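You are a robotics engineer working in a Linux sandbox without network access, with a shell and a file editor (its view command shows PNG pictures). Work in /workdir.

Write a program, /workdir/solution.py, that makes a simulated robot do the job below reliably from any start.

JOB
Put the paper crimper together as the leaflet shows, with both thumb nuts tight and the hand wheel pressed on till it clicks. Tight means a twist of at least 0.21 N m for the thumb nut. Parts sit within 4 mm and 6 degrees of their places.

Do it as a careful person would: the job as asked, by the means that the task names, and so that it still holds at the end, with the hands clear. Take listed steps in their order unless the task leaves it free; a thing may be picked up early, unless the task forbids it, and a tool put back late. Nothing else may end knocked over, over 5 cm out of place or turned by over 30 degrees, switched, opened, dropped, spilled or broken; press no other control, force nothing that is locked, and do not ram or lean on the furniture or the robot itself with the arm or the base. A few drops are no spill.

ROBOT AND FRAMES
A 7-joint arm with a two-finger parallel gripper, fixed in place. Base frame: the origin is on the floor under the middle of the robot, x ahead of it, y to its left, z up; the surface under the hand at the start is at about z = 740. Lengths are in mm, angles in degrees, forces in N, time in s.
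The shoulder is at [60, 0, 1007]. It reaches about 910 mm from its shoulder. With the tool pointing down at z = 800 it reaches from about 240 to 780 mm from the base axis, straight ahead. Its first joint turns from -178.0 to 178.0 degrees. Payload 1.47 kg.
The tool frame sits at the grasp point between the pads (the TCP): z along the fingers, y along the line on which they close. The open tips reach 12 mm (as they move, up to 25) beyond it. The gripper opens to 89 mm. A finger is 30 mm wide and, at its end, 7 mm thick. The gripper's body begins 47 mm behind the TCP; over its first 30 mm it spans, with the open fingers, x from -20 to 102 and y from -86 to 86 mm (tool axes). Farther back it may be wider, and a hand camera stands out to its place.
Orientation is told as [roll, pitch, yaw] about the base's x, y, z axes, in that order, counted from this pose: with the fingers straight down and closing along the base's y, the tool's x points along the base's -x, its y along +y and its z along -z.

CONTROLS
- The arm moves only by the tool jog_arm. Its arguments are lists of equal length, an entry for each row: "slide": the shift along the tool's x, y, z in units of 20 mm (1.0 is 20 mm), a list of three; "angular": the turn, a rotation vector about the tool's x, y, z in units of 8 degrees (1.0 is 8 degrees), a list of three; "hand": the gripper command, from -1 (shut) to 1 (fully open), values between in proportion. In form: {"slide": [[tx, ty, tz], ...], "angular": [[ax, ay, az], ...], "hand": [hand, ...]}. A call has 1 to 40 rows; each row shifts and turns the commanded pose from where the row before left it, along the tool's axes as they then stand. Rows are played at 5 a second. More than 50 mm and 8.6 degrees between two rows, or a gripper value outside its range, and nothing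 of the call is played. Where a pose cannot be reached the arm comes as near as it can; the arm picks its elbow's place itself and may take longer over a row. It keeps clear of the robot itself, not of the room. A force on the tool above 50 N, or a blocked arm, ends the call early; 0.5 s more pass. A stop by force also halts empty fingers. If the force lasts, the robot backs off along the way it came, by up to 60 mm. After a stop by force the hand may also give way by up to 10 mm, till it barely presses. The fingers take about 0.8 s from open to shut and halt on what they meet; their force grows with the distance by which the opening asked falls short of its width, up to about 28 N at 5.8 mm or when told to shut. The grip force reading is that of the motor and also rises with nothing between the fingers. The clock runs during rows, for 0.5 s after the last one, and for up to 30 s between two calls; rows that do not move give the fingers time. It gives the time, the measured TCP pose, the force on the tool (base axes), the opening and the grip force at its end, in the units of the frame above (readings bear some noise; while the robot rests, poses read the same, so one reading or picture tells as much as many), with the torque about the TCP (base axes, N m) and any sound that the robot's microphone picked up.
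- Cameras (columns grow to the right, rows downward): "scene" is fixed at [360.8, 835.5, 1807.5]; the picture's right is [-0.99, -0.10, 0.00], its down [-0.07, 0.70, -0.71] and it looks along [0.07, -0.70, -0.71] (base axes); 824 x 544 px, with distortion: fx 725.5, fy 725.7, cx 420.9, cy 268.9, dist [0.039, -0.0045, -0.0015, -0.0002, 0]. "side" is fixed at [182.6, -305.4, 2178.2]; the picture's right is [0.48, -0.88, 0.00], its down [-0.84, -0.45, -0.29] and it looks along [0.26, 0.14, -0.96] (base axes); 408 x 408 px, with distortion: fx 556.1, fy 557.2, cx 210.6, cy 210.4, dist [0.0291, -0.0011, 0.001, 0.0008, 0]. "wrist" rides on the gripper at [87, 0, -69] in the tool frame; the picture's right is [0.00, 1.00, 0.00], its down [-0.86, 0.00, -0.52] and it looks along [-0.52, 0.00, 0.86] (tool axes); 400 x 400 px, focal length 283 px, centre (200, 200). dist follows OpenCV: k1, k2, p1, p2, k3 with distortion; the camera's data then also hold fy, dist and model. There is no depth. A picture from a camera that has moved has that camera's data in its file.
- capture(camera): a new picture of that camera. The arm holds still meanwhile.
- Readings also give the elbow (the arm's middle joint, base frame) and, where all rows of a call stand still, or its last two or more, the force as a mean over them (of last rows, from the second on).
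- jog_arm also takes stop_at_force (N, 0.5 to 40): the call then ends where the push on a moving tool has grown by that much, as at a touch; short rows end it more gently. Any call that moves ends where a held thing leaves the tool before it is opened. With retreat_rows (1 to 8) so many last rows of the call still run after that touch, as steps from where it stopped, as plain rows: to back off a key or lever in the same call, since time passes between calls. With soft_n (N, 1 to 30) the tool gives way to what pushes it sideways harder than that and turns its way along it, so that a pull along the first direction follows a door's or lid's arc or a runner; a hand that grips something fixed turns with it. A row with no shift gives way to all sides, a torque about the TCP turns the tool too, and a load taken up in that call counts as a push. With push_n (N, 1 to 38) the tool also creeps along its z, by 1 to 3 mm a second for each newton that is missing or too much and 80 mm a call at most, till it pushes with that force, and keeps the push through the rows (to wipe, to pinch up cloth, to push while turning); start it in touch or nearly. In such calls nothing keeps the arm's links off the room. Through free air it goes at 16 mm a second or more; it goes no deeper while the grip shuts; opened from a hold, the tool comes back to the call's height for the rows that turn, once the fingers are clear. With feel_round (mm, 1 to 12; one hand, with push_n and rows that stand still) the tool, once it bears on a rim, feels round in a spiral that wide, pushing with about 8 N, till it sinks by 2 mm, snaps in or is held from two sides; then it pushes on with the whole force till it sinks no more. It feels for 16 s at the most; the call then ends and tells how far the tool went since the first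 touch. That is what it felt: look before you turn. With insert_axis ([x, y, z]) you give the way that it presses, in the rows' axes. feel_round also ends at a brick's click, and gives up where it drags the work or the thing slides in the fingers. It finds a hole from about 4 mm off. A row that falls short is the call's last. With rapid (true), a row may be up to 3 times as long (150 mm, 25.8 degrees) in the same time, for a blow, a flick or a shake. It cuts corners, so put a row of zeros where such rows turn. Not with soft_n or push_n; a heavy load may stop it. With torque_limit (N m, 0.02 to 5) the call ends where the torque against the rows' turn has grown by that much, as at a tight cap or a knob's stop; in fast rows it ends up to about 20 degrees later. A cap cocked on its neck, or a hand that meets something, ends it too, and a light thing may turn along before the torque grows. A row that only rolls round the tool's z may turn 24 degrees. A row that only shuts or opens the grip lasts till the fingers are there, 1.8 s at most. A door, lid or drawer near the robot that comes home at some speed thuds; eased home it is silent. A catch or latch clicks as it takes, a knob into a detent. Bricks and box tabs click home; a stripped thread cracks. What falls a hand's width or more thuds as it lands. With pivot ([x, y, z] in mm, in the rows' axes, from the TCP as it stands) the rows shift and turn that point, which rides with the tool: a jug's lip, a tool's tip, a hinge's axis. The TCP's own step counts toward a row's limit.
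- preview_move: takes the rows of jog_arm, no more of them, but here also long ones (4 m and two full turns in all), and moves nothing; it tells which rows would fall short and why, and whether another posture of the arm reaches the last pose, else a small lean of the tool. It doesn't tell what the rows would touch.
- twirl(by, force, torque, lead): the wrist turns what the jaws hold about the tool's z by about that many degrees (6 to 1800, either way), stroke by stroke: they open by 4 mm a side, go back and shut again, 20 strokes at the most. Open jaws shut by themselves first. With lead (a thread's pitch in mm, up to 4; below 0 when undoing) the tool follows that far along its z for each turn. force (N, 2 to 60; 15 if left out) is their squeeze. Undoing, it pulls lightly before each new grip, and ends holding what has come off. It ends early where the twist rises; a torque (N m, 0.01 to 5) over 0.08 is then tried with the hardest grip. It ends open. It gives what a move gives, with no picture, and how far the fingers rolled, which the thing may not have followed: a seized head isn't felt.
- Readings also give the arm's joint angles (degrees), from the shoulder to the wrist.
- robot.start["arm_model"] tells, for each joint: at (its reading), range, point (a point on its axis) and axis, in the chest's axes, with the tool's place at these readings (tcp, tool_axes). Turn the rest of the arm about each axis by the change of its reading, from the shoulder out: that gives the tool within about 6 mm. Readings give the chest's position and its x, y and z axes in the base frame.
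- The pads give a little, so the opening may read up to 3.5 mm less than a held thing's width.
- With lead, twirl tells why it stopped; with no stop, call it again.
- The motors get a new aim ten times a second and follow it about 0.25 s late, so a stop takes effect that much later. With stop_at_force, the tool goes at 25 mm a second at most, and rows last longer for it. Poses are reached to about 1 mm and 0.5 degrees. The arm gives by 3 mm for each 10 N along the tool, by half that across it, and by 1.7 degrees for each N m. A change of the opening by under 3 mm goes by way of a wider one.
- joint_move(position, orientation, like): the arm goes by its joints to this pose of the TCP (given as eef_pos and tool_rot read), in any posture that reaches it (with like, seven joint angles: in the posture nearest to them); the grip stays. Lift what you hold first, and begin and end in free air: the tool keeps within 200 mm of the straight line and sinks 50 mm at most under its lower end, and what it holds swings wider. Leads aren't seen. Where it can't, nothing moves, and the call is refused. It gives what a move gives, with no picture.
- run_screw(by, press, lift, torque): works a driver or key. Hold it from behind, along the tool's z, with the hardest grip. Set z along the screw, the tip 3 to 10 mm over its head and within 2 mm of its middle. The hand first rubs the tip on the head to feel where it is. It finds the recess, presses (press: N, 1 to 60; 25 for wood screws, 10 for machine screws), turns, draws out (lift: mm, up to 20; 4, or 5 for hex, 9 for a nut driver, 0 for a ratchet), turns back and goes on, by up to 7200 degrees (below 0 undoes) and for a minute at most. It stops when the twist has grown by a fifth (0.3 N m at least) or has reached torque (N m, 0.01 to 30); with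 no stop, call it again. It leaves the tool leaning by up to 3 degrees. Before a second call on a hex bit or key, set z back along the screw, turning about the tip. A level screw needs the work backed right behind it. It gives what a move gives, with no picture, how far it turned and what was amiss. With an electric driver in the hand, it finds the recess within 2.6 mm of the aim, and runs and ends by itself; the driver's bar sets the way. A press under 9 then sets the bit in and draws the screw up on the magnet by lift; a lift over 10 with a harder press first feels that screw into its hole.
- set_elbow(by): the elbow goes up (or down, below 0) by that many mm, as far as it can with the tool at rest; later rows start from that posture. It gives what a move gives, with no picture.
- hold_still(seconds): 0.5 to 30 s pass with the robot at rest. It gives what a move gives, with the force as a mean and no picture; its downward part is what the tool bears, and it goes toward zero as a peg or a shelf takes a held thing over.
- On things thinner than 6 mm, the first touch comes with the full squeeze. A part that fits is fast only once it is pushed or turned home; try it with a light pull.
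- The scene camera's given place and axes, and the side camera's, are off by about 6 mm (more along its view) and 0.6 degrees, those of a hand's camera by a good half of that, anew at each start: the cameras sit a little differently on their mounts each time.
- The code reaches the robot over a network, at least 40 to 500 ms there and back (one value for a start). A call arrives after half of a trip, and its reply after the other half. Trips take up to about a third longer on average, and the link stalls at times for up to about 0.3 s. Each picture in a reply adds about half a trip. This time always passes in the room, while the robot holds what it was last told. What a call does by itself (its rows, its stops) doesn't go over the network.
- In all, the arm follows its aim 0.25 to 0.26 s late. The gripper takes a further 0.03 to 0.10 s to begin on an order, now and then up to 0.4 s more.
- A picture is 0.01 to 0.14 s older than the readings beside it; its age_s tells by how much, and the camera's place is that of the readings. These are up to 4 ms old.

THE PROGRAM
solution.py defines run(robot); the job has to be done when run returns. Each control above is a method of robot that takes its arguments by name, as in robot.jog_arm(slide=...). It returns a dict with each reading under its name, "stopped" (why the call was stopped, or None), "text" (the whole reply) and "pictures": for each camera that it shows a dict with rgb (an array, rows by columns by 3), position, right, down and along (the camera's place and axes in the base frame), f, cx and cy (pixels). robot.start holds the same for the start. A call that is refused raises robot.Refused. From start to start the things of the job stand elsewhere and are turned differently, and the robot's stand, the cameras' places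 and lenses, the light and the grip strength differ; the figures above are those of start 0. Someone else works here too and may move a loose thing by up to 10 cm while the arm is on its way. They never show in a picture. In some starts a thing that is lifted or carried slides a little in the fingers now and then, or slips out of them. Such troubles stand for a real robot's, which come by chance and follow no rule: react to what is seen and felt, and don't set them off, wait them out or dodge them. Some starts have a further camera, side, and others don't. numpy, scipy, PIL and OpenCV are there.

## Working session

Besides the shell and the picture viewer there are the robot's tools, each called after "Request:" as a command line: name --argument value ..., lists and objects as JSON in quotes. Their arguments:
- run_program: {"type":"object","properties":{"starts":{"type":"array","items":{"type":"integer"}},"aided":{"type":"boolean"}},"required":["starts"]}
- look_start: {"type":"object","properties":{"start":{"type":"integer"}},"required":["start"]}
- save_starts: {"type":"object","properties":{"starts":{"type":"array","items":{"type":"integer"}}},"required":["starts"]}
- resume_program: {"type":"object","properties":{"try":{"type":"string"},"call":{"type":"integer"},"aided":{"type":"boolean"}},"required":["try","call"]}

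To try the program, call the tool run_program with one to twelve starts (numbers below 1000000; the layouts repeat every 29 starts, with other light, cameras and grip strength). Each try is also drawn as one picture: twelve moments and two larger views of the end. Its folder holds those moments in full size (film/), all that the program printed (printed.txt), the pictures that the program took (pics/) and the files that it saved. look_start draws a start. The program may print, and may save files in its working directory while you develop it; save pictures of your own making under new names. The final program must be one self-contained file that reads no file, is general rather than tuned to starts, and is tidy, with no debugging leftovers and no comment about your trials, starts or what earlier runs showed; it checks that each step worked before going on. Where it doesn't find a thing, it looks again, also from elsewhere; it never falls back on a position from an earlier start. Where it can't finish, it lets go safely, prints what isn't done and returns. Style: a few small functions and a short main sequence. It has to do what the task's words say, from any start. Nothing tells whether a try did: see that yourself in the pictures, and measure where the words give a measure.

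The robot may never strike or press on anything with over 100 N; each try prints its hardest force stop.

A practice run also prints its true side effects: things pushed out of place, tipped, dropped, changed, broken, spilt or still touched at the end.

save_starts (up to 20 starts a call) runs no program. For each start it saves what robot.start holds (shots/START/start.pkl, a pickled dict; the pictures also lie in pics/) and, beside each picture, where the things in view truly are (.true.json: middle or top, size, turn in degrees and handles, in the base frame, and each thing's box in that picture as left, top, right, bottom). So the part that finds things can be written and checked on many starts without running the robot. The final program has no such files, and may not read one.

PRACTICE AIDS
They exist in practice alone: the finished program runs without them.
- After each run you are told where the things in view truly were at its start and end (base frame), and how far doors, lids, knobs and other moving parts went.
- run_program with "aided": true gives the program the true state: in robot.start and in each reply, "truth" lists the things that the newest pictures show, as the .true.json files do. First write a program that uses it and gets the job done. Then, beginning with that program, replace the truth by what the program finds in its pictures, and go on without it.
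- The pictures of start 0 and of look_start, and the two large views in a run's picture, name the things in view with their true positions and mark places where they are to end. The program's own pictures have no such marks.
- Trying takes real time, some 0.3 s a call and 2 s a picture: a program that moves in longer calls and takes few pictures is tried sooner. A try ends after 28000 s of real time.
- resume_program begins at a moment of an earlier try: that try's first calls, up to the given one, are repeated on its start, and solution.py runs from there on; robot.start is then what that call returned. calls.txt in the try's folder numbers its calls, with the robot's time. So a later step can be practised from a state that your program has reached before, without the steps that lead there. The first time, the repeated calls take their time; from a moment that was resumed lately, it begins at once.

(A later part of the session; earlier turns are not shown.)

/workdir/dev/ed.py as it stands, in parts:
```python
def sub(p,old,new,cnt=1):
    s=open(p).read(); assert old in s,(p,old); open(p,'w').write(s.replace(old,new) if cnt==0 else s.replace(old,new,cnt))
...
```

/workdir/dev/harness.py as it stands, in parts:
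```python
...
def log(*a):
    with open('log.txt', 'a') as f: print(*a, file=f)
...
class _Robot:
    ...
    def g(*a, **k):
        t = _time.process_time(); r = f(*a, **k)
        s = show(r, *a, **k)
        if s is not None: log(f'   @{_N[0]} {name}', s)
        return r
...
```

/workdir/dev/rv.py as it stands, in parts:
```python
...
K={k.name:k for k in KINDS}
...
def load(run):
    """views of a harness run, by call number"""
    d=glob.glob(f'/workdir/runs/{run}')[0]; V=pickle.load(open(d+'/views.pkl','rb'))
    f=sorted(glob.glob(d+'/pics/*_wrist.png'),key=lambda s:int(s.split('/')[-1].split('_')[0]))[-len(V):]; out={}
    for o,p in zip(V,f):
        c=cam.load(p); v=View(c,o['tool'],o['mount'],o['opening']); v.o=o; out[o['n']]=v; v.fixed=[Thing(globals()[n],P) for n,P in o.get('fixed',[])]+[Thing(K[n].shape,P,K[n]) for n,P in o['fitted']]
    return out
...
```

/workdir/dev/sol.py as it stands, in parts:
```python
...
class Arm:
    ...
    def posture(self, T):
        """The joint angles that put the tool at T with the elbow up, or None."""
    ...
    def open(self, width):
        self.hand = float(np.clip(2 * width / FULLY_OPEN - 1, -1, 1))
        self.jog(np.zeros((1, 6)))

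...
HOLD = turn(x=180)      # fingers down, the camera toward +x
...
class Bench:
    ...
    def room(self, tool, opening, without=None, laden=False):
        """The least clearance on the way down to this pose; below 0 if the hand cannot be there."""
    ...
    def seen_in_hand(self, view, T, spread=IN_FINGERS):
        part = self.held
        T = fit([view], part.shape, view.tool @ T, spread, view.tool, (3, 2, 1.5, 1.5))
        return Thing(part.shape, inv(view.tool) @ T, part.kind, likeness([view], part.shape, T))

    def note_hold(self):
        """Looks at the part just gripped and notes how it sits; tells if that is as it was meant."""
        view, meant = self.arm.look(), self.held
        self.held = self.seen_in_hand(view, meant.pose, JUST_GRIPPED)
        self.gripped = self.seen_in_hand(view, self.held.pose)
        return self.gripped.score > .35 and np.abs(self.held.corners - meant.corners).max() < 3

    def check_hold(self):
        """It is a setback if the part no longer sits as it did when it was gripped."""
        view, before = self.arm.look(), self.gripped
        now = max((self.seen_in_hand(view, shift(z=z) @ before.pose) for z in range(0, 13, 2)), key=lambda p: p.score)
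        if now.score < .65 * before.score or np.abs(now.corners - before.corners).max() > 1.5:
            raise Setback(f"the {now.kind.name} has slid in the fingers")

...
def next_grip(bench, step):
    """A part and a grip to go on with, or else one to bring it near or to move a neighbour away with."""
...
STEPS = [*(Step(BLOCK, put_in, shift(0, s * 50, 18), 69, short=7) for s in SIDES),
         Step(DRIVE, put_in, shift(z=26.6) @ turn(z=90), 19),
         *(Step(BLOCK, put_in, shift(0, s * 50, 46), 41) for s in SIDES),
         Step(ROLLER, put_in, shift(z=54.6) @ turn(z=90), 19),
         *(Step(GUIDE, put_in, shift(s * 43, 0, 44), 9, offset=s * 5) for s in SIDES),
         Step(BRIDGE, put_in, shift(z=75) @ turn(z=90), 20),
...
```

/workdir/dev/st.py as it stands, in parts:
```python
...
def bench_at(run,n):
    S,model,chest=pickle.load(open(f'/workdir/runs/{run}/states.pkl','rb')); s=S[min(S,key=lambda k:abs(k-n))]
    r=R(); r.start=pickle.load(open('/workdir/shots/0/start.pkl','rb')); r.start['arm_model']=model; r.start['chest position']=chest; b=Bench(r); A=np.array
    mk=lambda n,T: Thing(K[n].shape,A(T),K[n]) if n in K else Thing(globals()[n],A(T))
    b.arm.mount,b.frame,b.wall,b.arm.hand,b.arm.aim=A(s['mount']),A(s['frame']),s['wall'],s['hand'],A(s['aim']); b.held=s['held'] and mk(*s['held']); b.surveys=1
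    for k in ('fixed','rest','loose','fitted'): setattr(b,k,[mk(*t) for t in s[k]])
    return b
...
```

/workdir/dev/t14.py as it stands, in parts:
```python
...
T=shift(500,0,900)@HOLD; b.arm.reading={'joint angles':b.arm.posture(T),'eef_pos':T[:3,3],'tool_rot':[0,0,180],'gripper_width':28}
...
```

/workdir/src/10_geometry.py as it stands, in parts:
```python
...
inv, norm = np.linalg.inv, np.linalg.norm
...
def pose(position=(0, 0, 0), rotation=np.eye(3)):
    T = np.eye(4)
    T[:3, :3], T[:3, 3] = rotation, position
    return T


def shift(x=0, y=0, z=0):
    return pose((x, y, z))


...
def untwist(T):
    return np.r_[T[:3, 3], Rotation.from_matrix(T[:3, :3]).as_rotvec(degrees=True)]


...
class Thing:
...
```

```bash
cd /workdir && cat src/60_work.py
```

```text
# ---------------------------------------------------------------- taking parts up and setting them down

@dataclass
class Grip:
    pose: np.ndarray    # of the tool, in the part's axes
    width: float
    cost: float = 0
    spare: float = SPARE

    @property
    def opening(self):
        return self.width + self.spare


def fitting_grips(step):
    """The grips from straight above with which a part can be fitted."""
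    kind = step.kind
    yaws = range(0, 360, {NUT: 30, WHEEL: 360}.get(kind, 180))
    asides = (0, -16, 16) if kind.shape.high[0] > 50 else (0,)
    height = kind.tip + tip_reach(kind.width)
    return [Grip(turn(z=yaw) @ shift(step.offset + x, 0, height) @ HOLD, kind.width, abs(x) / 2 + SPARE - spare, spare)
            for yaw, x, spare in product(yaws, asides, (SPARE, SPARE / 2))]


def grips_across(part, skews, leans, backs):
    """Grips across any two upright faces of a part, however it lies."""
    level = max((part.pose @ inv(rest) for rest in RESTS), key=lambda T: T[2, 2])
    level[:3, 3] = part.middle
    depth = min(10, apply(inv(level), part.corners)[:, 2].max() - 3)
    is_round = part.kind is NUT and abs(part.pose[2, 2]) > .7
    for square, skew in product(range(0, 360, 30 if is_round else 90), skews[:3] if is_round else skews):
        base = level @ turn(z=square + skew) @ shift(z=-depth)
        width = np.ptp(apply(inv(base), part.corners)[:, 1])
        for lean, back, spare in product(leans, backs, (SPARE, SPARE / 2)) if width < FULLY_OPEN - SPARE else ():
            tool = base @ shift(-back) @ turn(y=-lean) @ HOLD @ shift(min(lean / 2, 15), 0, -tip_reach(width))
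            cost = lean / 5 + abs(skew) / 3 + abs(back + 2) + 3 * (square % 180 == 90) + SPARE - spare
            yield Grip(inv(part.pose) @ tool, width, cost, spare)


def carrying_grips(part):
    """Leaning, askew or at one end, the hand reaches farther and into narrower places."""
    skews = [0] + [s * skew for skew in range(8, 41, 8) for s in SIDES]
    return list(grips_across(part, skews, (0, 10, 17, 25, 35, 44, 52, 59, 63), (-2, 3, 7, -8)))


def landing(kind, tool, width):
    """The most upright way in which a part can be set down from a grip, and how far it then has to drop."""
    for rest in RESTS:
        hand = Thing(hand_shape(round(width)), lying_at(kind, (0, 0), 0, rest) @ tool)
        if hand.height > -9 and abs(hand.pose[2, 1]) < .6:
            break
    return rest, max(2.5 - hand.height, 0)


def onward_grips(part, step):
    """The grips that fit an upright part, or that tip a fallen one by a quarter turn toward upright."""
    if part.upright:
        return fitting_grips(step)
    return [grip for grip in grips_across(part, (0,), (58,), (-3, 0, 3))
            if landing(part.kind, grip.pose, grip.width)[0][2, 2] > part.pose[2, 2] + .5]


def choose_grip(bench, part, grips, least):
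    """The grip that leaves the hand most room at the least cost, or None."""
    best, most = None, -np.inf
    for grip in sorted(grips, key=lambda grip: grip.cost):
        if 24 - grip.cost > most:
            tool = part.pose @ grip.pose
            room = bench.room(tool, grip.opening, part)
            merit = 2 * min(room, 12) - grip.cost - abs(heading(tool)) / 60
            if room > least and merit > most:
                best, most = grip, merit
    return best


def take(bench, part, grip, exact):
    """Grips a part and lifts it, unless a close look shows that it lies otherwise than was thought."""
    arm, expected = bench.arm, part.corners
    arm.open(grip.opening)
    bench.travel(shift(z=LIFT) @ part.pose @ grip.pose)
    if not bench.recheck(part):
        raise Setback(f"the {part.kind.name} is no longer there")
    tool = part.pose @ grip.pose
    if np.abs(part.corners - expected).max() > 6 or bench.room(tool, grip.opening, part) < 0:
        return False
    if norm((arm.tool - tool)[:2, 3]) > 10 or arm.hand == 1:
        arm.open(grip.opening)
        bench.travel(shift(z=LIFT) @ tool)
    arm.move(shift(z=LIFT - 15) @ tool)
    if arm.slide(tool[:3, 3] + (0, 0, 1.5), touch=5):
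        raise Setback(f"the fingers met something beside the {part.kind.name}")
    arm.move(tool)
    arm.open(0)
    error = apply(inv(tool), arm.tool[:3, 3])
    bench.held = Thing(part.shape, shift(-error[0], 0, -error[2]) @ inv(grip.pose), part.kind)
    if not .55 * grip.width < arm.opening < grip.width + 4 or exact and not bench.note_hold():
        bench.held = None
        arm.open(grip.opening)
        raise Setback(f"the fingers missed the {part.kind.name}")
    bench.loose.remove(part)
    arm.slide(tool[:3, 3] + (0, 0, LIFT), stride=14)
    return True


def find_place(bench, step):
    """A pose on the table for the held part from which the step can go on, and the tool's pose for it."""
    arm, held = bench.arm, bench.held
    rest, drop = landing(held.kind, inv(held.pose), arm.opening)

    def tool_for(part):
        return shift(z=drop) @ part.pose @ inv(held.pose)

    def effort(part):
        joints = arm.posture(tool_for(part))
        return np.inf if joints is None else np.abs(joints - arm.joints).max()

    for xy in bench.free_spots(held):
        parts = [Thing(held.shape, lying_at(held.kind, xy, yaw, rest), held.kind) for yaw in range(0, 360, 20)]
        for part in sorted(parts, key=effort)[:6 if rest is UPRIGHT else None]:
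            if bench.room(tool_for(part), arm.opening + SPARE, laden=True) > 8 and (
                    held.kind is not step.kind or choose_grip(bench, part, onward_grips(part, step), 8)):
                return part, tool_for(part)
    raise Unfinished(f"there is no room to set the {held.kind.name} down")


def set_down(bench, step):
    arm, (part, tool) = bench.arm, find_place(bench, step)
    bench.travel(shift(z=LIFT) @ tool)
    arm.slide(tool[:3, 3] + (0, 0, 15), touch=4)
    if arm.tool[2, 3] < tool[2, 3] + 30:
        arm.slide(tool[:3, 3] - (0, 0, .5), touch=3, stride=2)
    arm.open(arm.opening + SPARE)
    bench.held = None
    bench.loose.append(part)
    arm.slide(tool[:3, 3] + (0, 0, LIFT), stride=10)


def next_grip(bench, step):
    """A part and a grip to go on with, or else one to bring it near or to move a neighbour away with."""
    parts = sorted((part for part in bench.loose if part.kind is step.kind), key=lambda part: norm(part.middle))
    beside = [other for other in bench.loose if other not in parts and any(gap(other, part) < 20 for part in parts)]
    for least in (3, 0):
        for part, onward in [*product(parts, [True]), *product(parts + beside, [False])]:
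            if grip := choose_grip(bench, part, onward_grips(part, step) if onward else carrying_grips(part), least):
                return part, grip, onward and part.upright
    raise Setback(f"the hand cannot get at the {step.kind.name}" if parts else f"no {step.kind.name} is to be seen")


def fetch(bench, step):
    """Ends with the step's part in a grip for fitting."""
    for _ in range(12):
        part, grip, exact = next_grip(bench, step)
        if take(bench, part, grip, exact):
            if exact:
                return
            set_down(bench, step)
    raise Setback(f"the {step.kind.name} could not be gripped")


# ---------------------------------------------------------------- fitting parts

TIGHT = .32         # N m that the nuts are twisted with
PITCH = .8


def lower(bench, step):
    """Brings the held part over its seat and lowers it in, feeling for the way if it catches."""
    arm = bench.arm
    seats = [bench.frame @ step.seat @ turn(z=yaw) for yaw in range(0, 360, step.kind.symmetry)]
    seat = min(seats, key=lambda seat: abs(heading(seat @ inv(bench.held.pose))))

    def tool_at(height):
        return shift(z=height) @ seat @ inv(bench.held.pose)

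    def is_in():
        return arm.tool[2, 3] < tool_at(step.short + 4.2)[2, 3]

    bench.travel(tool_at(128 - step.seat[2, 3]))
    bench.check_hold()
    arm.move(tool_at(step.entry + 8))
    arm.move(tool_at(step.entry + 2))
    bench.check_hold()
    arm.move(tool_at(step.entry - 3))
    if arm.force[2] < 4:
        arm.slide(tool_at(step.short - 1.5)[:3, 3], touch=6)
    if not is_in():
        arm.slide(arm.tool[:3, 3] + (0, 0, 3))
        arm.jog(np.zeros((3, 6)), push_n=8, feel_round=4)
    if not is_in():
        raise Setback(f"the {step.kind.name} does not go in")
    return tool_at(0)


def let_go(bench, step):
    arm = bench.arm
    arm.open(step.kind.width + 9)
    bench.held = None
    arm.slide([*arm.tool[:2, 3], TABLE + 150], stride=10)


def put_in(bench, step):
    lower(bench, step)
    let_go(bench, step)


def screw_on(bench, step):
    arm, goal = bench.arm, lower(bench, step)
    bench.held = None
    tight = any(arm.twirl(TIGHT, PITCH * (arm.tool[2, 3] > goal[2, 3] - 1)) for _ in range(5))
    let_go(bench, step)
    if not tight:
        raise Unfinished("a thumb nut does not get tight")


def press_on(bench, step):
    """Pushes the wheel along the shaft till it clicks, and draws the roller back to the middle."""
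    arm, seat = bench.arm, bench.frame @ step.seat

    def move_to(out):
        arm.move(seat @ shift(x=out) @ inv(bench.held.pose))
        return abs(arm.force @ seat[:3, 0])

    bench.travel(seat @ shift(step.entry + 20, 0, 25) @ inv(bench.held.pose))
    bench.check_hold()
    move_to(step.entry + 8)
    bench.check_hold()
    for out in range(step.entry + 4, -24, -2):
        push = move_to(out)
        if (clicked := "snap" in arm.reading["text"]) or push > 20:
            break
    if not clicked:
        move_to(step.entry + 8)
        raise Setback("the hand wheel does not click")
    move_to(0)
    let_go(bench, step)


def sits_in(part, seat):
    """Whether a part is within 3.5 mm and 6 degrees of a seat."""
    twins = (part.pose @ turn(z=yaw) for yaw in range(0, 360, 3 if part.kind is NUT else part.kind.symmetry))
    angle = min(norm(untwist(inv(seat) @ T)[3:]) for T in twins)
    return angle < 6 and norm(part.middle - apply(seat, part.shape.middle)) < 3.5


def check_seat(bench, step):
    """Looks at a seat from its own side; it is a setback if the part is not seen in it."""
    kind, seat = step.kind, bench.frame @ step.seat
    y = round(apply(step.seat, kind.shape.middle)[1])
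    view = bench.look_from(bench.frame @ turn(z=90 * np.sign(y)) @ shift(abs(y) + 20, 0, 150) @ HOLD)
    yaws = (0, 10, 20) if kind is NUT else (0,)
    part = best_part([view], kind, [fit([view], kind.shape, seat @ turn(z=yaw), IN_SEAT) for yaw in yaws])
    if part.score < .45 or not sits_in(part, seat):
        raise Setback(f"the {kind.name} is not in its place")


# ---------------------------------------------------------------- the job

@dataclass
class Step:
    kind: Kind
    fit: object         # how it is done
    seat: np.ndarray    # the part's pose in the frame's axes
    entry: int          # how far short of its seat the part first meets a narrow fit
    short: float = 0    # how far short of its seat the hand stops
    offset: float = 0   # where the part is held along its x, so that the hand clears the frame


STEPS = [*(Step(BLOCK, put_in, shift(0, s * 50, 18), 69, short=7) for s in SIDES),
         Step(DRIVE, put_in, shift(z=26.6) @ turn(z=90), 19),
         *(Step(BLOCK, put_in, shift(0, s * 50, 46), 41) for s in SIDES),
         Step(ROLLER, put_in, shift(z=54.6) @ turn(z=90), 19),
         *(Step(GUIDE, put_in, shift(s * 43, 0, 44), 9, offset=s * 5) for s in SIDES),
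         Step(BRIDGE, put_in, shift(z=75) @ turn(z=90), 20),
         *(Step(NUT, screw_on, shift(*stud, 95), 12, short=6) for stud in STUDS),
         Step(WHEEL, press_on, shift(0, -81, 22.6) @ turn(z=-90), 14, offset=6)]


def free_hand(bench, step):
    """Rises from wherever the hand is, and sets down what it still holds."""
    arm = bench.arm
    if bench.held:
        arm.open(0)
        bench.held = bench.held if arm.opening > 5 else None
    arm.slide([*arm.tool[:2, 3], max(arm.tool[2, 3], TABLE + 160)], stride=10)
    if bench.held:
        set_down(bench, step)


def recover(bench, step):
    """Frees the hand and looks for what has moved or fallen; tells if the step's part sits in its seat after all."""
    near, seat = bench.arm.tool[:2, 3], bench.frame @ step.seat
    guesses = [shift(z=z) @ seat for z in (0, 6, 14, 24)]
    free_hand(bench, step)
    bench.inspect(near, step.kind, guesses)
    bench.survey(near)
    for thing in bench.fixed[:1] + bench.rest:
        if step.kind in bench.missing():
            bench.inspect(thing.pose[:2, 3], step.kind, guesses)
    seated = [part for part in bench.loose if part.kind is step.kind and sits_in(part, seat)]
    bench.loose = [part for part in bench.loose if part not in seated]
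    return bool(seated)


def carry_out(bench, step):
    """Does one step, and after a setback begins it again."""
    trouble = None
    for _ in range(10):
        try:
            if not (trouble and recover(bench, step)):
                fetch(bench, step)
                step.fit(bench, step)
                check_seat(bench, step)
            bench.fitted.append(Thing(step.kind.shape, bench.frame @ step.seat, step.kind))
            return
        except Setback as setback:
            trouble = setback
    raise Unfinished(trouble)


def run(robot):
    bench, step = Bench(robot), STEPS[0]
    try:
        bench.explore()
        for step in STEPS:
            carry_out(bench, step)
        print("The paper crimper is put together.")
    except (Setback, Unfinished, robot.Refused) as trouble:
        print(f"Stopped: {trouble}. Not done:", ", ".join(step.kind.name for step in STEPS[len(bench.fitted):]))
    with suppress(Setback, Unfinished, robot.Refused):
        free_hand(bench, step)
        bench.travel(looking_down(500, 0))
```

```bash
cd /workdir; for f in dev/build.py dev/harness.py dev/drops.py dev/sum.py dev/ed.py dev/st.py dev/rv.py dev/t17.py dev/t14.py; do echo "=== $f"; cat $f; done; ls; ls tries 2>/dev/null | tail -30
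```

```text
=== dev/build.py
import glob,sys
s=''.join(open(f).read() for f in sorted(glob.glob('/workdir/src/*.py'))).rstrip('\n')+'\n'
open('/workdir/dev/sol.py','w').write(s)
for extra in sys.argv[1:]: s+='\n\n'+open(f'/workdir/dev/{extra}.py').read()
open('/workdir/solution.py','w').write(s)
=== dev/harness.py
# ======== dev harness
import warnings; warnings.simplefilter('ignore', UserWarning)
import time as _time, pickle as _pickle, traceback as _tb
np.set_printoptions(suppress=True, precision=2, linewidth=220, legacy='1.25')
_LOG, _N, _BENCH, _VIEWS, _LAST, _TRUTH = [], [0], [], [], [0], [[]]
def log(*a):
    with open('log.txt', 'a') as f: print(*a, file=f)
def _p(T):
    e = Rotation.from_matrix(T[:3, :3]).as_euler('xyz', degrees=True); return np.r_[T[:3, 3], e].round(1)
_STATES = {}
_nm = lambda t: t.kind.name if t.kind else next(k for k in ('FRAME', 'WALL', 'LEAFLET', 'ROLLER_REST') if globals()[k] is t.shape)
def _snap():
    if _BENCH:
        b = _BENCH[0]; L = lambda T: None if T is None else T.tolist()
        nm = _nm
        _STATES[_N[0]] = dict(mount=L(b.arm.mount), frame=L(b.frame), wall=b.wall and float(b.wall), hand=b.arm.hand, aim=L(b.arm.aim), offset=L(b.arm.camera_offset),
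            held=b.held and (nm(b.held), L(b.held.pose)), gripped=b.gripped and (None, nm(b.gripped), L(b.gripped.pose), float(b.gripped.score)), **{k: [(nm(t), L(t.pose)) for t in getattr(b, k)] for k in ('fixed', 'rest', 'loose', 'fitted')})
def restore(robot):
    s = _STATE; robot.start = dict(robot.start); robot.start.setdefault('arm_model', _MODEL); robot.start['chest position'] = _CHEST
    robot.start['pictures'] = {'wrist': dict(position=[0, 0, 0], right=[1, 0, 0], down=[0, 1, 0], along=[0, 0, 1])}
    if 'eef_pos' not in robot.start: robot.start.update(robot.hold_still(seconds=.5), pictures=robot.start['pictures'])
    b = Bench(robot); K = {k.name: k for k in KINDS}; A = np.array
    mk = lambda n, T: Thing(K[n].shape, A(T), K[n]) if n in K else Thing(globals()[n], A(T))
    b.arm.mount, b.frame, b.wall, b.arm.hand, b.arm.aim, b.arm.camera_offset = A(s['mount']), A(s['frame']), s['wall'], s['hand'], A(s['aim']), A(s['offset'])
    b.held = s['held'] and mk(*s['held'])
    b.surveys = 1
    if g := s.get('gripped'): b.gripped = mk(g[1], g[2]); b.gripped.score = g[3]
    for k in ('fixed', 'rest', 'loose', 'fitted'): setattr(b, k, [mk(*t) for t in s.get(k, [])])
    return b
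class _Robot:
    def __init__(s, r): s.r = r; s.start = r.start; s.Refused = r.Refused
    def __getattr__(s, name):
        def call(**kw):
            _snap(); out = getattr(s.r, name)(**kw); _N[0] += 1
            if name == 'capture':
                _TRUTH[0] = out.get('truth') or []
                if isinstance(_TRUTH[0], dict): _TRUTH[0] = _TRUTH[0].get('things', [])
                return out
            if name == 'jog_arm':
                d = f"{len(kw['slide'])}x{(np.sum(kw['slide'], 0) * 20).round(1)} w{(kw['hand'][-1] + 1) * 44.45:.0f} " + str({k: v for k, v in kw.items() if k not in ('slide', 'angular', 'hand')} or '')
            elif name == 'joint_move': d = f"err {(np.array(out['eef_pos']) - kw['position']).round(1)}"
            else: d = str(kw)
            known = ('time', 'eef_pos', 'tool_rot', 'force', 'wrist_torque', 'gripper_width', 'grip_force', 'joint angles', 'elbow', 'chest')
            extra = [l.split('; the commanded')[0] for l in out['text'].split('\n') if l and not l.startswith(known + ('joints allow', 'mean force'))]
            log(f"#{_N[0]} t{out['time']:.0f} {name[:5]} {d} -> {out['eef_pos']} {out['tool_rot']} F{out['force']} w{out['gripper_width']}", *extra, '' if name != 'twirl' else out['wrist_torque'])
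            return out
        return call
def _wrap(owner, name, show):
    f = getattr(owner, name) if not isinstance(owner, dict) else owner[name]
    def g(*a, **k):
        t = _time.process_time(); r = f(*a, **k)
        s = show(r, *a, **k)
        if s is not None: log(f'   @{_N[0]} {name}', s)
        return r
    if isinstance(owner, dict): owner[name] = g
    else: setattr(owner, name, g)
def _keep(v, *a, **k):
    b = _BENCH[0]; _LAST[0] = v
    _VIEWS.append(dict(n=_N[0], truth=_TRUTH[0], fixed=[(_nm(t), t.pose) for t in b.fixed], tool=v.tool, mount=v.mount, opening=v.opening, frame=b.frame, f=v.focal,
                       held=b.held and (b.held.kind.name, b.held.pose), fitted=[(t.kind.name, t.pose) for t in b.fitted], loose=[(t.kind and t.kind.name, t.pose) for t in b.loose]))
_wrap(Bench, '__init__', lambda r, b, *a: _BENCH.append(b))
_wrap(Arm, 'look', _keep)
_wrap(Bench, 'explore', lambda r, b: f'mount {untwist(inv(CAMERA_MOUNT) @ b.arm.mount)} frame {_p(b.frame)} wall {b.wall:.0f} leaflets {[_p(t.pose)[[0,1,5]] for t in b.fixed[2:]]}')
_wrap(Bench, 'note_parts', lambda r, b, *a, **k: ' '.join(f'{t.kind.name.split()[-1]}{t.middle[:2].round().astype(int)}{t.score:.2f}{"" if t.upright else "F"}' for t in b.loose if t.kind) + f' MISSING {[k.name for k in b.missing()]}')
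_wrap(Bench, 'recheck', lambda r, b, p: f'{r} {p.kind.name} {_p(p.pose)} up {p.pose[2, 2]:.0f}' + _near(p))
def _near(p):
    t = min((t for t in _TRUTH[0] if t['name'] == p.kind.name), key=lambda t: norm(t['centre'] - p.middle), default=None)
    return f" TRUE err {(t['centre'] - p.middle).round(1)} tilt {t['tilt']}" if t else ''
def _truth(b):
    tr = [t for t in _TRUTH[0] if t['name'] == b.held.kind.name]; v = _LAST[0]
    if not tr: return ''
    t = min(tr, key=lambda t: norm(t['centre'] - v.tool[:3, 3])); return f" TRUE {apply(inv(v.tool), t['centre']).round(1)} tilt {t['tilt']}"
_wrap(Bench, 'note_hold', lambda r, b: f'{r} {b.held.kind.name} {b.held.middle} s{b.gripped.score:.2f}' + _truth(b))
_wrap(Bench, 'check_hold', lambda r, b: f'{b.held.middle}' + _truth(b))
_G = globals()
_wrap(_G, 'choose_grip', lambda r, b, p, g, l: None if l == 8 else f'{p.kind.name} {_p(p.pose)} of {len(g)} -> {r and (_p(p.pose @ r.pose @ FINGERS_DOWN), round(r.width), round(b.room(p.pose @ r.pose, r.opening, p), 1))}')
_wrap(_G, 'fetch', lambda r, b, s: f'----- holds {s.kind.name}')
_wrap(_G, 'set_down', lambda r, b, s: f'----- SETDOWN {b.loose[-1].kind.name} {_p(b.loose[-1].pose)}')
_wrap(_G, 'sits_in', lambda r, p, s: f'{r} {p.kind.name} {untwist(inv(s) @ p.pose)} s{p.score:.2f}')
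_wrap(_G, 'carry_out', lambda r, b, s: f'===== True {s.kind.name}')
_wrap(_G, 'find_stray', lambda r, v, k, spot, g: f'STRAY {k.name} spot {apply(inv(_BENCH[0].frame), spot).round()}' + (f' -> {apply(inv(_BENCH[0].frame), r.middle).round()} up {r.pose[2, 2]:.2f} s{r.score:.2f}' + _near(r) if r else ''))
def _setback(self, *a): log(f'   @{_N[0]} !!!!! SETBACK', *a)
Setback.__init__ = _setback
_run = globals().get('experiment', run)
def run(robot):
    try: _run(_Robot(robot))
    except Exception as e:
        log(_tb.format_exc()); print('ERR', repr(e)[:200])
    _snap(); _pickle.dump(_VIEWS, open('views.pkl', 'wb')); _pickle.dump((_STATES, robot.start.get('arm_model'), robot.start.get('chest position')), open('states.pkl', 'wb'))
=== dev/drops.py
# ======== dev: opens the fingers at random moments of carrying, to test the recovery
_rng, _DROPS, _PLAN = np.random.default_rng(), [0], [None]
_take0, _go0 = take, Arm.go
def take(bench, part, grip, exact):
    _PLAN[0] = None
    r = _take0(bench, part, grip, exact)
    if r and exact and _DROPS[0] < _MAXDROPS and _rng.random() < _PDROP.get(part.kind.name, .3):
        _DROPS[0] += 1
        mode = _rng.choice(_MODES); arm = bench.arm; T = arm.tool
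        if mode == 'tilt':
            try:
                xy = bench.free_spots(bench.held)[_rng.integers(8)]; lean = _rng.uniform(35, 65); d = _rng.normal(size=2)
                if part.kind in (DRIVE, ROLLER): lean = 5
                G = shift(*xy, TABLE + _rng.uniform(105, 125)) @ turn(z=np.degrees(np.arctan2(xy[1], xy[0] - 60))) @ turn(y=-lean) @ HOLD @ turn(z=_rng.choice([0, 0, 50, -50, 90]))
                bench.travel(G)
            except Setback: pass
            _drop(bench, np.zeros(3), mode)
        else:
            step = STEPS[len(bench.fitted)]
            seats = [bench.frame @ step.seat @ turn(z=yaw) for yaw in range(0, 360, step.kind.symmetry)]
            seat = min(seats, key=lambda seat: abs(heading(seat @ inv(bench.held.pose))))
            G = shift(z=128 - step.seat[2, 3]) @ seat @ inv(bench.held.pose)
            way = np.r_[(G - T)[:2, 3], 0]; u = way / norm(way)
            short = 0 if mode == 'seat' else _rng.uniform(20, 110)
            bench.travel(pose(-u * short) @ G)
            _drop(bench, u * (0 if mode == 'seat' else _rng.uniform(3, 18)), mode)
    return r
def _drop(bench, v, mode):
    arm = bench.arm; row = list(arm.tool[:3, :3].T @ v / 20); h = min(1, 2 * (arm.opening + 10) / FULLY_OPEN - 1); name = bench.held.kind.name
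    arm.reading = arm.robot.jog_arm(slide=[row] * 3 + [[0, 0, 0]] * 3, angular=[[0, 0, 0]] * 6, hand=[-1, h, h, h, h, h]); arm.aim = arm.tool
    log(f'   @{_N[0]} DROPPED {mode} {name} at {apply(inv(bench.frame), arm.tool[:3, 3]).round()}')
    raise Setback('dev drop')
_MAXDROPS, _MODES = 5, ['tilt']
_PDROP = {'bearing block': .4, 'thumb nut': .7, 'hand wheel': .6, 'paper guide': .3, 'bridge plate': .2, 'drive roller': .2, 'top roller': .2}
=== dev/sum.py
"""sum.py RUN: short digest of each try's log"""
import sys,glob,re
for d in sorted(glob.glob(f'/workdir/runs/{sys.argv[1]}_start*'),key=lambda s:int(s.split('start')[-1])):
    n=int(d.split('start')[-1])
    try: L=open(d+'/log.txt').read().split('\n')
    except FileNotFoundError: print(n,'no log'); continue
    t=[l.split()[1] for l in L if l.startswith('#')]
    print(f'{n}(L{n%29}) {t[-1]} fitted {sum("===== True" in l for l in L)} setdowns {sum("SETDOWN" in l for l in L)}',open(d+'/printed.txt').read().strip()[:110])
    for l in L:
        if 'dev drop' in l: pass
        elif 'DROPPED' in l or 'STRAY' in l or 'recheck' in l and (' up 1' not in l or 'tilt' in l and int(l.split()[-1])>10 and 'wheel' not in l and 'roller' not in l): print('     ',re.sub(r'\[[^]]*\] up','up',l.strip())[:110])
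        elif 'SETBACK' in l or 'Error' in l: print('     ',l.strip().replace('!!!!! SETBACK','')[:130])
        elif 'SUNK' in l: print('     ',l.strip()[:100])
        elif 'feel_round' in l: print('     ',l.split()[0],'feel')
        elif 'heard' in l and 'snap' not in l: print('     ',l.split()[0],l[l.index('heard'):][:60])
=== dev/ed.py
def sub(p,old,new,cnt=1):
    s=open(p).read(); assert old in s,(p,old); open(p,'w').write(s.replace(old,new) if cnt==0 else s.replace(old,new,cnt))
def between(p,a,b,new):
    s=open(p).read(); i=s.index(a); j=s.index(b,i) if b else len(s); open(p,'w').write(s[:i]+new+s[j:])
G,M,V,A,B,W=('/workdir/src/'+n for n in ('10_geometry.py','20_models.py','30_vision.py','40_arm.py','50_bench.py','60_work.py'))
=== dev/st.py
from rv import *
class R: pass
def bench_at(run,n):
    S,model,chest=pickle.load(open(f'/workdir/runs/{run}/states.pkl','rb')); s=S[min(S,key=lambda k:abs(k-n))]
    r=R(); r.start=pickle.load(open('/workdir/shots/0/start.pkl','rb')); r.start['arm_model']=model; r.start['chest position']=chest; b=Bench(r); A=np.array
    mk=lambda n,T: Thing(K[n].shape,A(T),K[n]) if n in K else Thing(globals()[n],A(T))
    b.arm.mount,b.frame,b.wall,b.arm.hand,b.arm.aim=A(s['mount']),A(s['frame']),s['wall'],s['hand'],A(s['aim']); b.held=s['held'] and mk(*s['held']); b.surveys=1
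    for k in ('fixed','rest','loose','fitted'): setattr(b,k,[mk(*t) for t in s[k]])
    return b
def why(b,p,grips):
    for g in grips:
        T=p.pose@g.pose; m=b.movers(T,g.opening)[0]; worst=min((t for t in b.things if t is not p),key=lambda t:gap(m,t))
        print('  ',round(heading(T)),round(b.room(T,g.opening,p),1),worst.kind.name if worst.kind else b.things.index(worst),round(gap(m,worst),1),b.arm.posture(T) is not None)
=== dev/rv.py
import pickle,glob,sys
from sol import *
import cam
np.set_printoptions(suppress=True,precision=2,linewidth=200,legacy='1.25')
K={k.name:k for k in KINDS}
@cache
def load(run):
    """views of a harness run, by call number"""
    d=glob.glob(f'/workdir/runs/{run}')[0]; V=pickle.load(open(d+'/views.pkl','rb'))
    f=sorted(glob.glob(d+'/pics/*_wrist.png'),key=lambda s:int(s.split('/')[-1].split('_')[0]))[-len(V):]; out={}
    for o,p in zip(V,f):
        c=cam.load(p); v=View(c,o['tool'],o['mount'],o['opening']); v.o=o; out[o['n']]=v; v.fixed=[Thing(globals()[n],P) for n,P in o.get('fixed',[])]+[Thing(K[n].shape,P,K[n]) for n,P in o['fitted']]
    return out
def things(v):
    o=v.o; T=[Thing(K[n].shape,P,K[n]) for n,P in o['fitted']+o['loose'] if n]
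    if o['held']: T.append(Thing(K[o['held'][0]].shape,v.tool@o['held'][1],K[o['held'][0]]))
    return T
def draw(v,T=(),scale=2,crop=None):
    im=cv2.resize(v.rgb,None,fx=scale,fy=scale,interpolation=cv2.INTER_CUBIC)
    for t in T:
        try: _,uv,_,_=v.edges(t.shape,t.pose)
        except ValueError: continue
        for p in uv: cv2.circle(im,tuple(np.round(((p+.5)*scale-.5)).astype(int)),0 if scale<3 else 1,(255,0,255),-1)
    if crop: im=im[int(crop[1]*scale):int(crop[3]*scale),int(crop[0]*scale):int(crop[2]*scale)]
    return im
if __name__=='__main__':
    V=load(sys.argv[1]); ns=[int(a) for a in sys.argv[2].split(',')]; scale=float(sys.argv[3]) if len(sys.argv)>3 else 1
    crop=[int(a) for a in sys.argv[4].split(',')] if len(sys.argv)>4 and sys.argv[4]!='-' else None
    ims=[]
    for n in ns:
        n=min(V,key=lambda k:abs(k-n))
        im=draw(V[n],things(V[n]) if len(sys.argv)>5 else (),scale,crop).copy(); cv2.putText(im,str(n),(3,14),0,.5,(255,0,255),1); ims.append(im)
    cam.sheet(ims,'/workdir/v/a.png',max(1,min(len(ims),1700//ims[0].shape[1])),1,False)
=== dev/t17.py
from st import *
import collections
S=collections.defaultdict(list)
for d in sorted(glob.glob('../runs/015_*'))[int(sys.argv[1])::2]:
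    run=d.split('/')[-1]; V=load(run); L=open(d+'/log.txt').read(); b=bench_at(run,20)
    for n,v in V.items():
        if f'@{n} note_hold True' in L:
            k=K[v.o['held'][0]]; b.held=Thing(k.shape,v.o['held'][1],k); b.arm.look=lambda:v; b.note_hold()
        elif f'@{n} check_hold' in L:
            now=max((b.seen_in_hand(v,shift(z=z)@b.gripped.pose) for z in range(0,13,2)),key=lambda p:p.score)
            S[b.held.kind.name,'SUNK' in L.split(f'@{n} check_hold')[1].split('\n')[0]].append(np.abs(now.corners-b.gripped.corners).max())
    H=list(V.values())[1:5]
    for v in H: v.mount=b.arm.mount
    print(run,(find_leaflet(H,b.frame[:3,3]+(165,0,0))-b.fixed[2].pose)[:2,3]); load.cache_clear()
for k,a in sorted(S.items()): print(k,len(a),np.sort(a)[-5:])
=== dev/t14.py
from st import *
import time
b=bench_at('015_start134',20); b.loose=b.loose[:6]
T=shift(500,0,900)@HOLD; b.arm.reading={'joint angles':b.arm.posture(T),'eef_pos':T[:3,3],'tool_rot':[0,0,180],'gripper_width':28}
for kind in (BLOCK,NUT,WHEEL,GUIDE,BRIDGE):
  step=[s for s in STEPS if s.kind is kind][0]
  for rest in kind.fallen:
    for yaw in (10,190):
        b.loose=[Thing(kind.shape,lying_at(kind,np.array([480,-300]),yaw,rest),kind)]; out=[]; t=time.time()
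        for _ in range(6):
            p,g,e=next_grip(b,step)
            if e: break
            b.held=Thing(p.shape,inv(g.pose),kind); b.loose=[]; T=shift(z=LIFT)@p.pose@g.pose; b.arm.reading.update({'joint angles':b.arm.posture(T),'eef_pos':T[:3,3],'gripper_width':g.width})
            q,tool=find_place(b,step); out.append((round(q.pose[2,2]),round((tool@b.held.pose-q.pose)[2,3],1))); b.loose=[q]; b.held=None
        print(kind.name,round(rest[2,2]),round(rest[2,0]),yaw,out,e,round(time.time()-t,1))
dev
pics
runs
shots
solution.py
src
start0
stats.py
v
```

```bash
cd /workdir/dev && python build.py harness && cat > t18.py <<'E'
from st import *
import collections
for d in sorted(glob.glob('../runs/01[456]_*'))[int(sys.argv[1])::2]:
    run=d.split('/')[-1]
    try: V=load(run); L=open(d+'/log.txt').read(); b=bench_at(run,20)
    except Exception as e: print(run,e); continue
    for n,v in V.items():
        if not v.o['held'] or 'roller' not in v.o['held'][0]: continue
        if f'@{n} note_hold True' in L:
            k=K[v.o['held'][0]]; b.held=Thing(k.shape,v.o['held'][1],k); b.arm.look=lambda:v; b.note_hold(); t0=L.split(f'@{n} note_hold')[1].split('\n')[0].split('TRUE')[-1]
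        elif f'@{n} check_hold' in L:
            now=max((b.seen_in_hand(v,shift(z=z)@b.gripped.pose) for z in range(0,13,2)),key=lambda p:p.score)
            dev=np.abs(now.corners-b.gripped.corners).max()
            if dev>1.2: print(run,n,b.held.kind.name,'dev %.1f'%dev,now.middle-b.gripped.middle,untwist(now.pose@inv(b.gripped.pose))[4].round(1),'%.2f %.2f'%(now.score,b.gripped.score),t0,L.split(f'@{n} check_hold')[1].split('\n')[0].split('TRUE')[-1])
    load.cache_clear()
E
(python t18.py 0 > ../v/o0.txt 2>&1 & python t18.py 1 > ../v/o1.txt 2>&1; wait); cat ../v/o0.txt ../v/o1.txt | cut -c1-190
```

```text
015_start128 150 top roller dev 2.3 [ 0.38 -0.17 -1.22] 1.0 0.63 0.52  [ 0.4 -0.1 16.1] tilt 90  [ 0.   0.1 16.1] tilt 90
015_start132 148 top roller dev 1.2 [ 0.77  0.05 -0.82] 0.4 0.65 0.60  [ 0.4  0.4 16.1] tilt 90  [ 0.  -0.2 15.9] tilt 90
016_start149 86 drive roller dev 2.6 [ 0.06 -0.08  1.88] 0.5 0.63 0.56  [-10.8  -0.3  17.1] tilt 90  [-10.   -0.6  19.2] tilt 90
016_start149 89 drive roller dev 2.7 [-0.   -0.04  2.11] -0.4 0.54 0.56  [-10.8  -0.3  17.1] tilt 90  [-10.6  -0.   19.4] tilt 90
016_start149 158 top roller dev 2.5 [ 0.78 -0.06 -0.74] 1.6 0.58 0.47  [-0.8 -0.3 16.7] tilt 90  [-0.4 -0.1 17. ] tilt 90
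016_start149 161 top roller dev 2.1 [ 0.48 -0.09 -0.71] 1.3 0.56 0.47  [-0.8 -0.3 16.7] tilt 90  [-0.2 -0.3 17. ] tilt 90
016_start163 389 top roller dev 3.4 [ 0.62 -0.02  2.75] 0.6 0.58 0.58  [-0.8  0.1 16.4] tilt 90  [ 0.9  0.  19.1] tilt 90
016_start163 392 top roller dev 3.4 [ 0.64 -0.01  2.85] 0.5 0.63 0.58  [-0.8  0.1 16.4] tilt 90  [ 1.4  0.5 18.9] tilt 90
016_start167 361 top roller dev 2.0 [ 0.19 -0.06  1.79] 0.2 0.64 0.56  [ 0.1 -0.1 16.3] tilt 90  [ 0.8 -0.3 18.7] tilt 90
016_start167 364 top roller dev 2.5 [ 0.02 -0.1   2.41] 0.0 0.68 0.56  [ 0.1 -0.1 16.3] tilt 90  [ 0.6 -0.1 18.7] tilt 90
015_start129 148 top roller dev 1.4 [ 0.37 -0.2  -0.9 ] 0.5 0.58 0.50  [ 0.6  0.4 16.6] tilt 90  [ 0.5 -0.1 16.5] tilt 90
015_start129 151 top roller dev 1.8 [ 0.57 -0.17 -1.03] 0.7 0.61 0.50  [ 0.6  0.4 16.6] tilt 90  [ 0.6 -0.4 16.8] tilt 90
015_start135 70 drive roller dev 1.4 [ 0.4   0.07 -0.7 ] 0.5 0.60 0.49  [-9.9  0.3 17. ] tilt 90  [-10.7   0.2  17.5] tilt 90
015_start135 73 drive roller dev 1.5 [ 0.47  0.01 -0.86] 0.5 0.50 0.49  [-9.9  0.3 17. ] tilt 90  [-9.9  1.  17. ] tilt 90
015_start135 137 top roller dev 1.7 [ 0.25 -0.04 -0.86] 0.7 0.60 0.48  [-1.   0.9 15.9] tilt 90  [-0.9 -0.4 16.1] tilt 90
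015_start139 150 top roller dev 1.8 [ 0.45 -0.31 -1.21] 0.6 0.62 0.46  [-0.4 -0.1 16.6] tilt 90  [ 0.   0.2 16.3] tilt 90
015_start139 153 top roller dev 1.7 [ 0.43 -0.31 -0.9 ] 0.7 0.61 0.46  [-0.4 -0.1 16.6] tilt 90  [ 0.2 -0.  17.3] tilt 90
016_start147 235 top roller dev 1.6 [ 0.62 -0.1  -0.72] 0.8 0.61 0.52  [-0.2  0.3 16.8] tilt 90  [ 0.4  0.7 16.2] tilt 90
016_start147 238 top roller dev 1.7 [ 0.59 -0.13 -0.81] 0.8 0.60 0.52  [-0.2  0.3 16.8] tilt 90  [ 0.2  0.2 17.1] tilt 90
016_start166 108 drive roller dev 3.8 [ 0.85 -0.14  3.55] 0.2 0.57 0.58  [ 9.5  0.  16.5] tilt 90  [12.1  0.4 19.2] tilt 90
016_start166 111 drive roller dev 3.5 [ 0.57 -0.12  3.26] 0.2 0.58 0.58  [ 9.5  0.  16.5] tilt 90  [12.   0.4 19. ] tilt 90
016_start168 317 top roller dev 2.0 [ 0.52  0.08 -1.14] 0.8 0.56 0.51  [ 0.2 -0.1 16.3] tilt 90  [ 1.3 -0.5 16.1] tilt 90
016_start168 320 top roller dev 2.4 [ 0.4  -0.   -1.43] 0.9 0.64 0.51  [ 0.2 -0.1 16.3] tilt 90  [ 0.4  0.1 16.4] tilt 90
```

```bash
cd /workdir/dev && python - <<'E'
from ed import *
sub(B,'''        if now.score < .65 * before.score or np.abs(now.corners - before.corners).max() > 1.5:
''','''        sunk, moved = (now.middle - before.middle)[2], np.abs(now.corners - before.corners).max()
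        if now.score < .65 * before.score or sunk > 1.3 or moved > 1.2 + now.shape.high[0] / 40:
''')
E
python build.py harness && cat > t19.py <<'E'
from st import *
import time
b=bench_at('016_start167',515); T=shift(500,0,900)@HOLD; b.arm.reading={'joint angles':b.arm.posture(T),'eef_pos':T[:3,3],'tool_rot':[0,0,180],'gripper_width':28}
t=time.time(); p,g,e=next_grip(b,STEPS[-1]); print(p.kind.name,p.middle,e,g.cost,b.room(p.pose@g.pose,g.opening,p),time.time()-t)
E
(timeout 500 python t14.py > ../v/o0.txt 2>&1 & timeout 500 python t19.py > ../v/o1.txt 2>&1; wait); cat ../v/o0.txt ../v/o1.txt | cut -c1-190
```

```text
bearing block 0 0 10 [(1, 7.4)] True 0.2
bearing block 0 0 190 [(1, 7.4)] True 0.2
bearing block 0 -1 10 [(0, 0.0), (1, 7.4)] True 0.9
bearing block 0 -1 190 [(1, 7.4)] True 0.1
bearing block -1 0 10 [(0, 7.4), (1, 7.4)] True 0.2
bearing block -1 0 190 [(0, 7.4), (1, 7.4)] True 0.2
thumb nut 0 0 10 [(1, 10.8)] True 0.1
thumb nut 0 0 190 [(1, 10.8)] True 0.2
thumb nut -1 0 10 [(0, 8.1), (1, 10.8)] True 0.3
thumb nut -1 0 190 [(0, 8.1), (1, 10.8)] True 0.2
hand wheel 0 -1 10 [(1, 3.8)] True 0.2
hand wheel 0 -1 190 [(1, 3.8)] True 0.1
paper guide 0 0 10 [(1, 10.4)] True 0.2
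paper guide 0 0 190 [(1, 10.4)] True 0.1
paper guide 0 -1 10 [(0, 0.0), (1, 10.3)] True 0.7
paper guide 0 -1 190 [(1, 10.3)] True 0.1
paper guide -1 0 10 [(0, 0.0), (1, 10.3)] True 0.2
paper guide -1 0 190 [(0, 0.0), (1, 10.3)] True 0.2
bridge plate 0 -1 10 [(1, 11.4)] True 0.1
bridge plate 0 -1 190 [(1, 11.4)] True 0.1
bridge plate -1 0 10 [(0, 0.0), (1, 11.4)] True 0.2
bridge plate -1 0 190 [(0, -0.0), (1, 11.4)] True 0.2
hand wheel [ 885.16 -291.37  757.65] False 31.266666666666666 4.762574337191026 18.484986305236816
```

```bash
cd /workdir; cp -r src v/src_017; python dev/build.py harness
```

```text
(no output)
```

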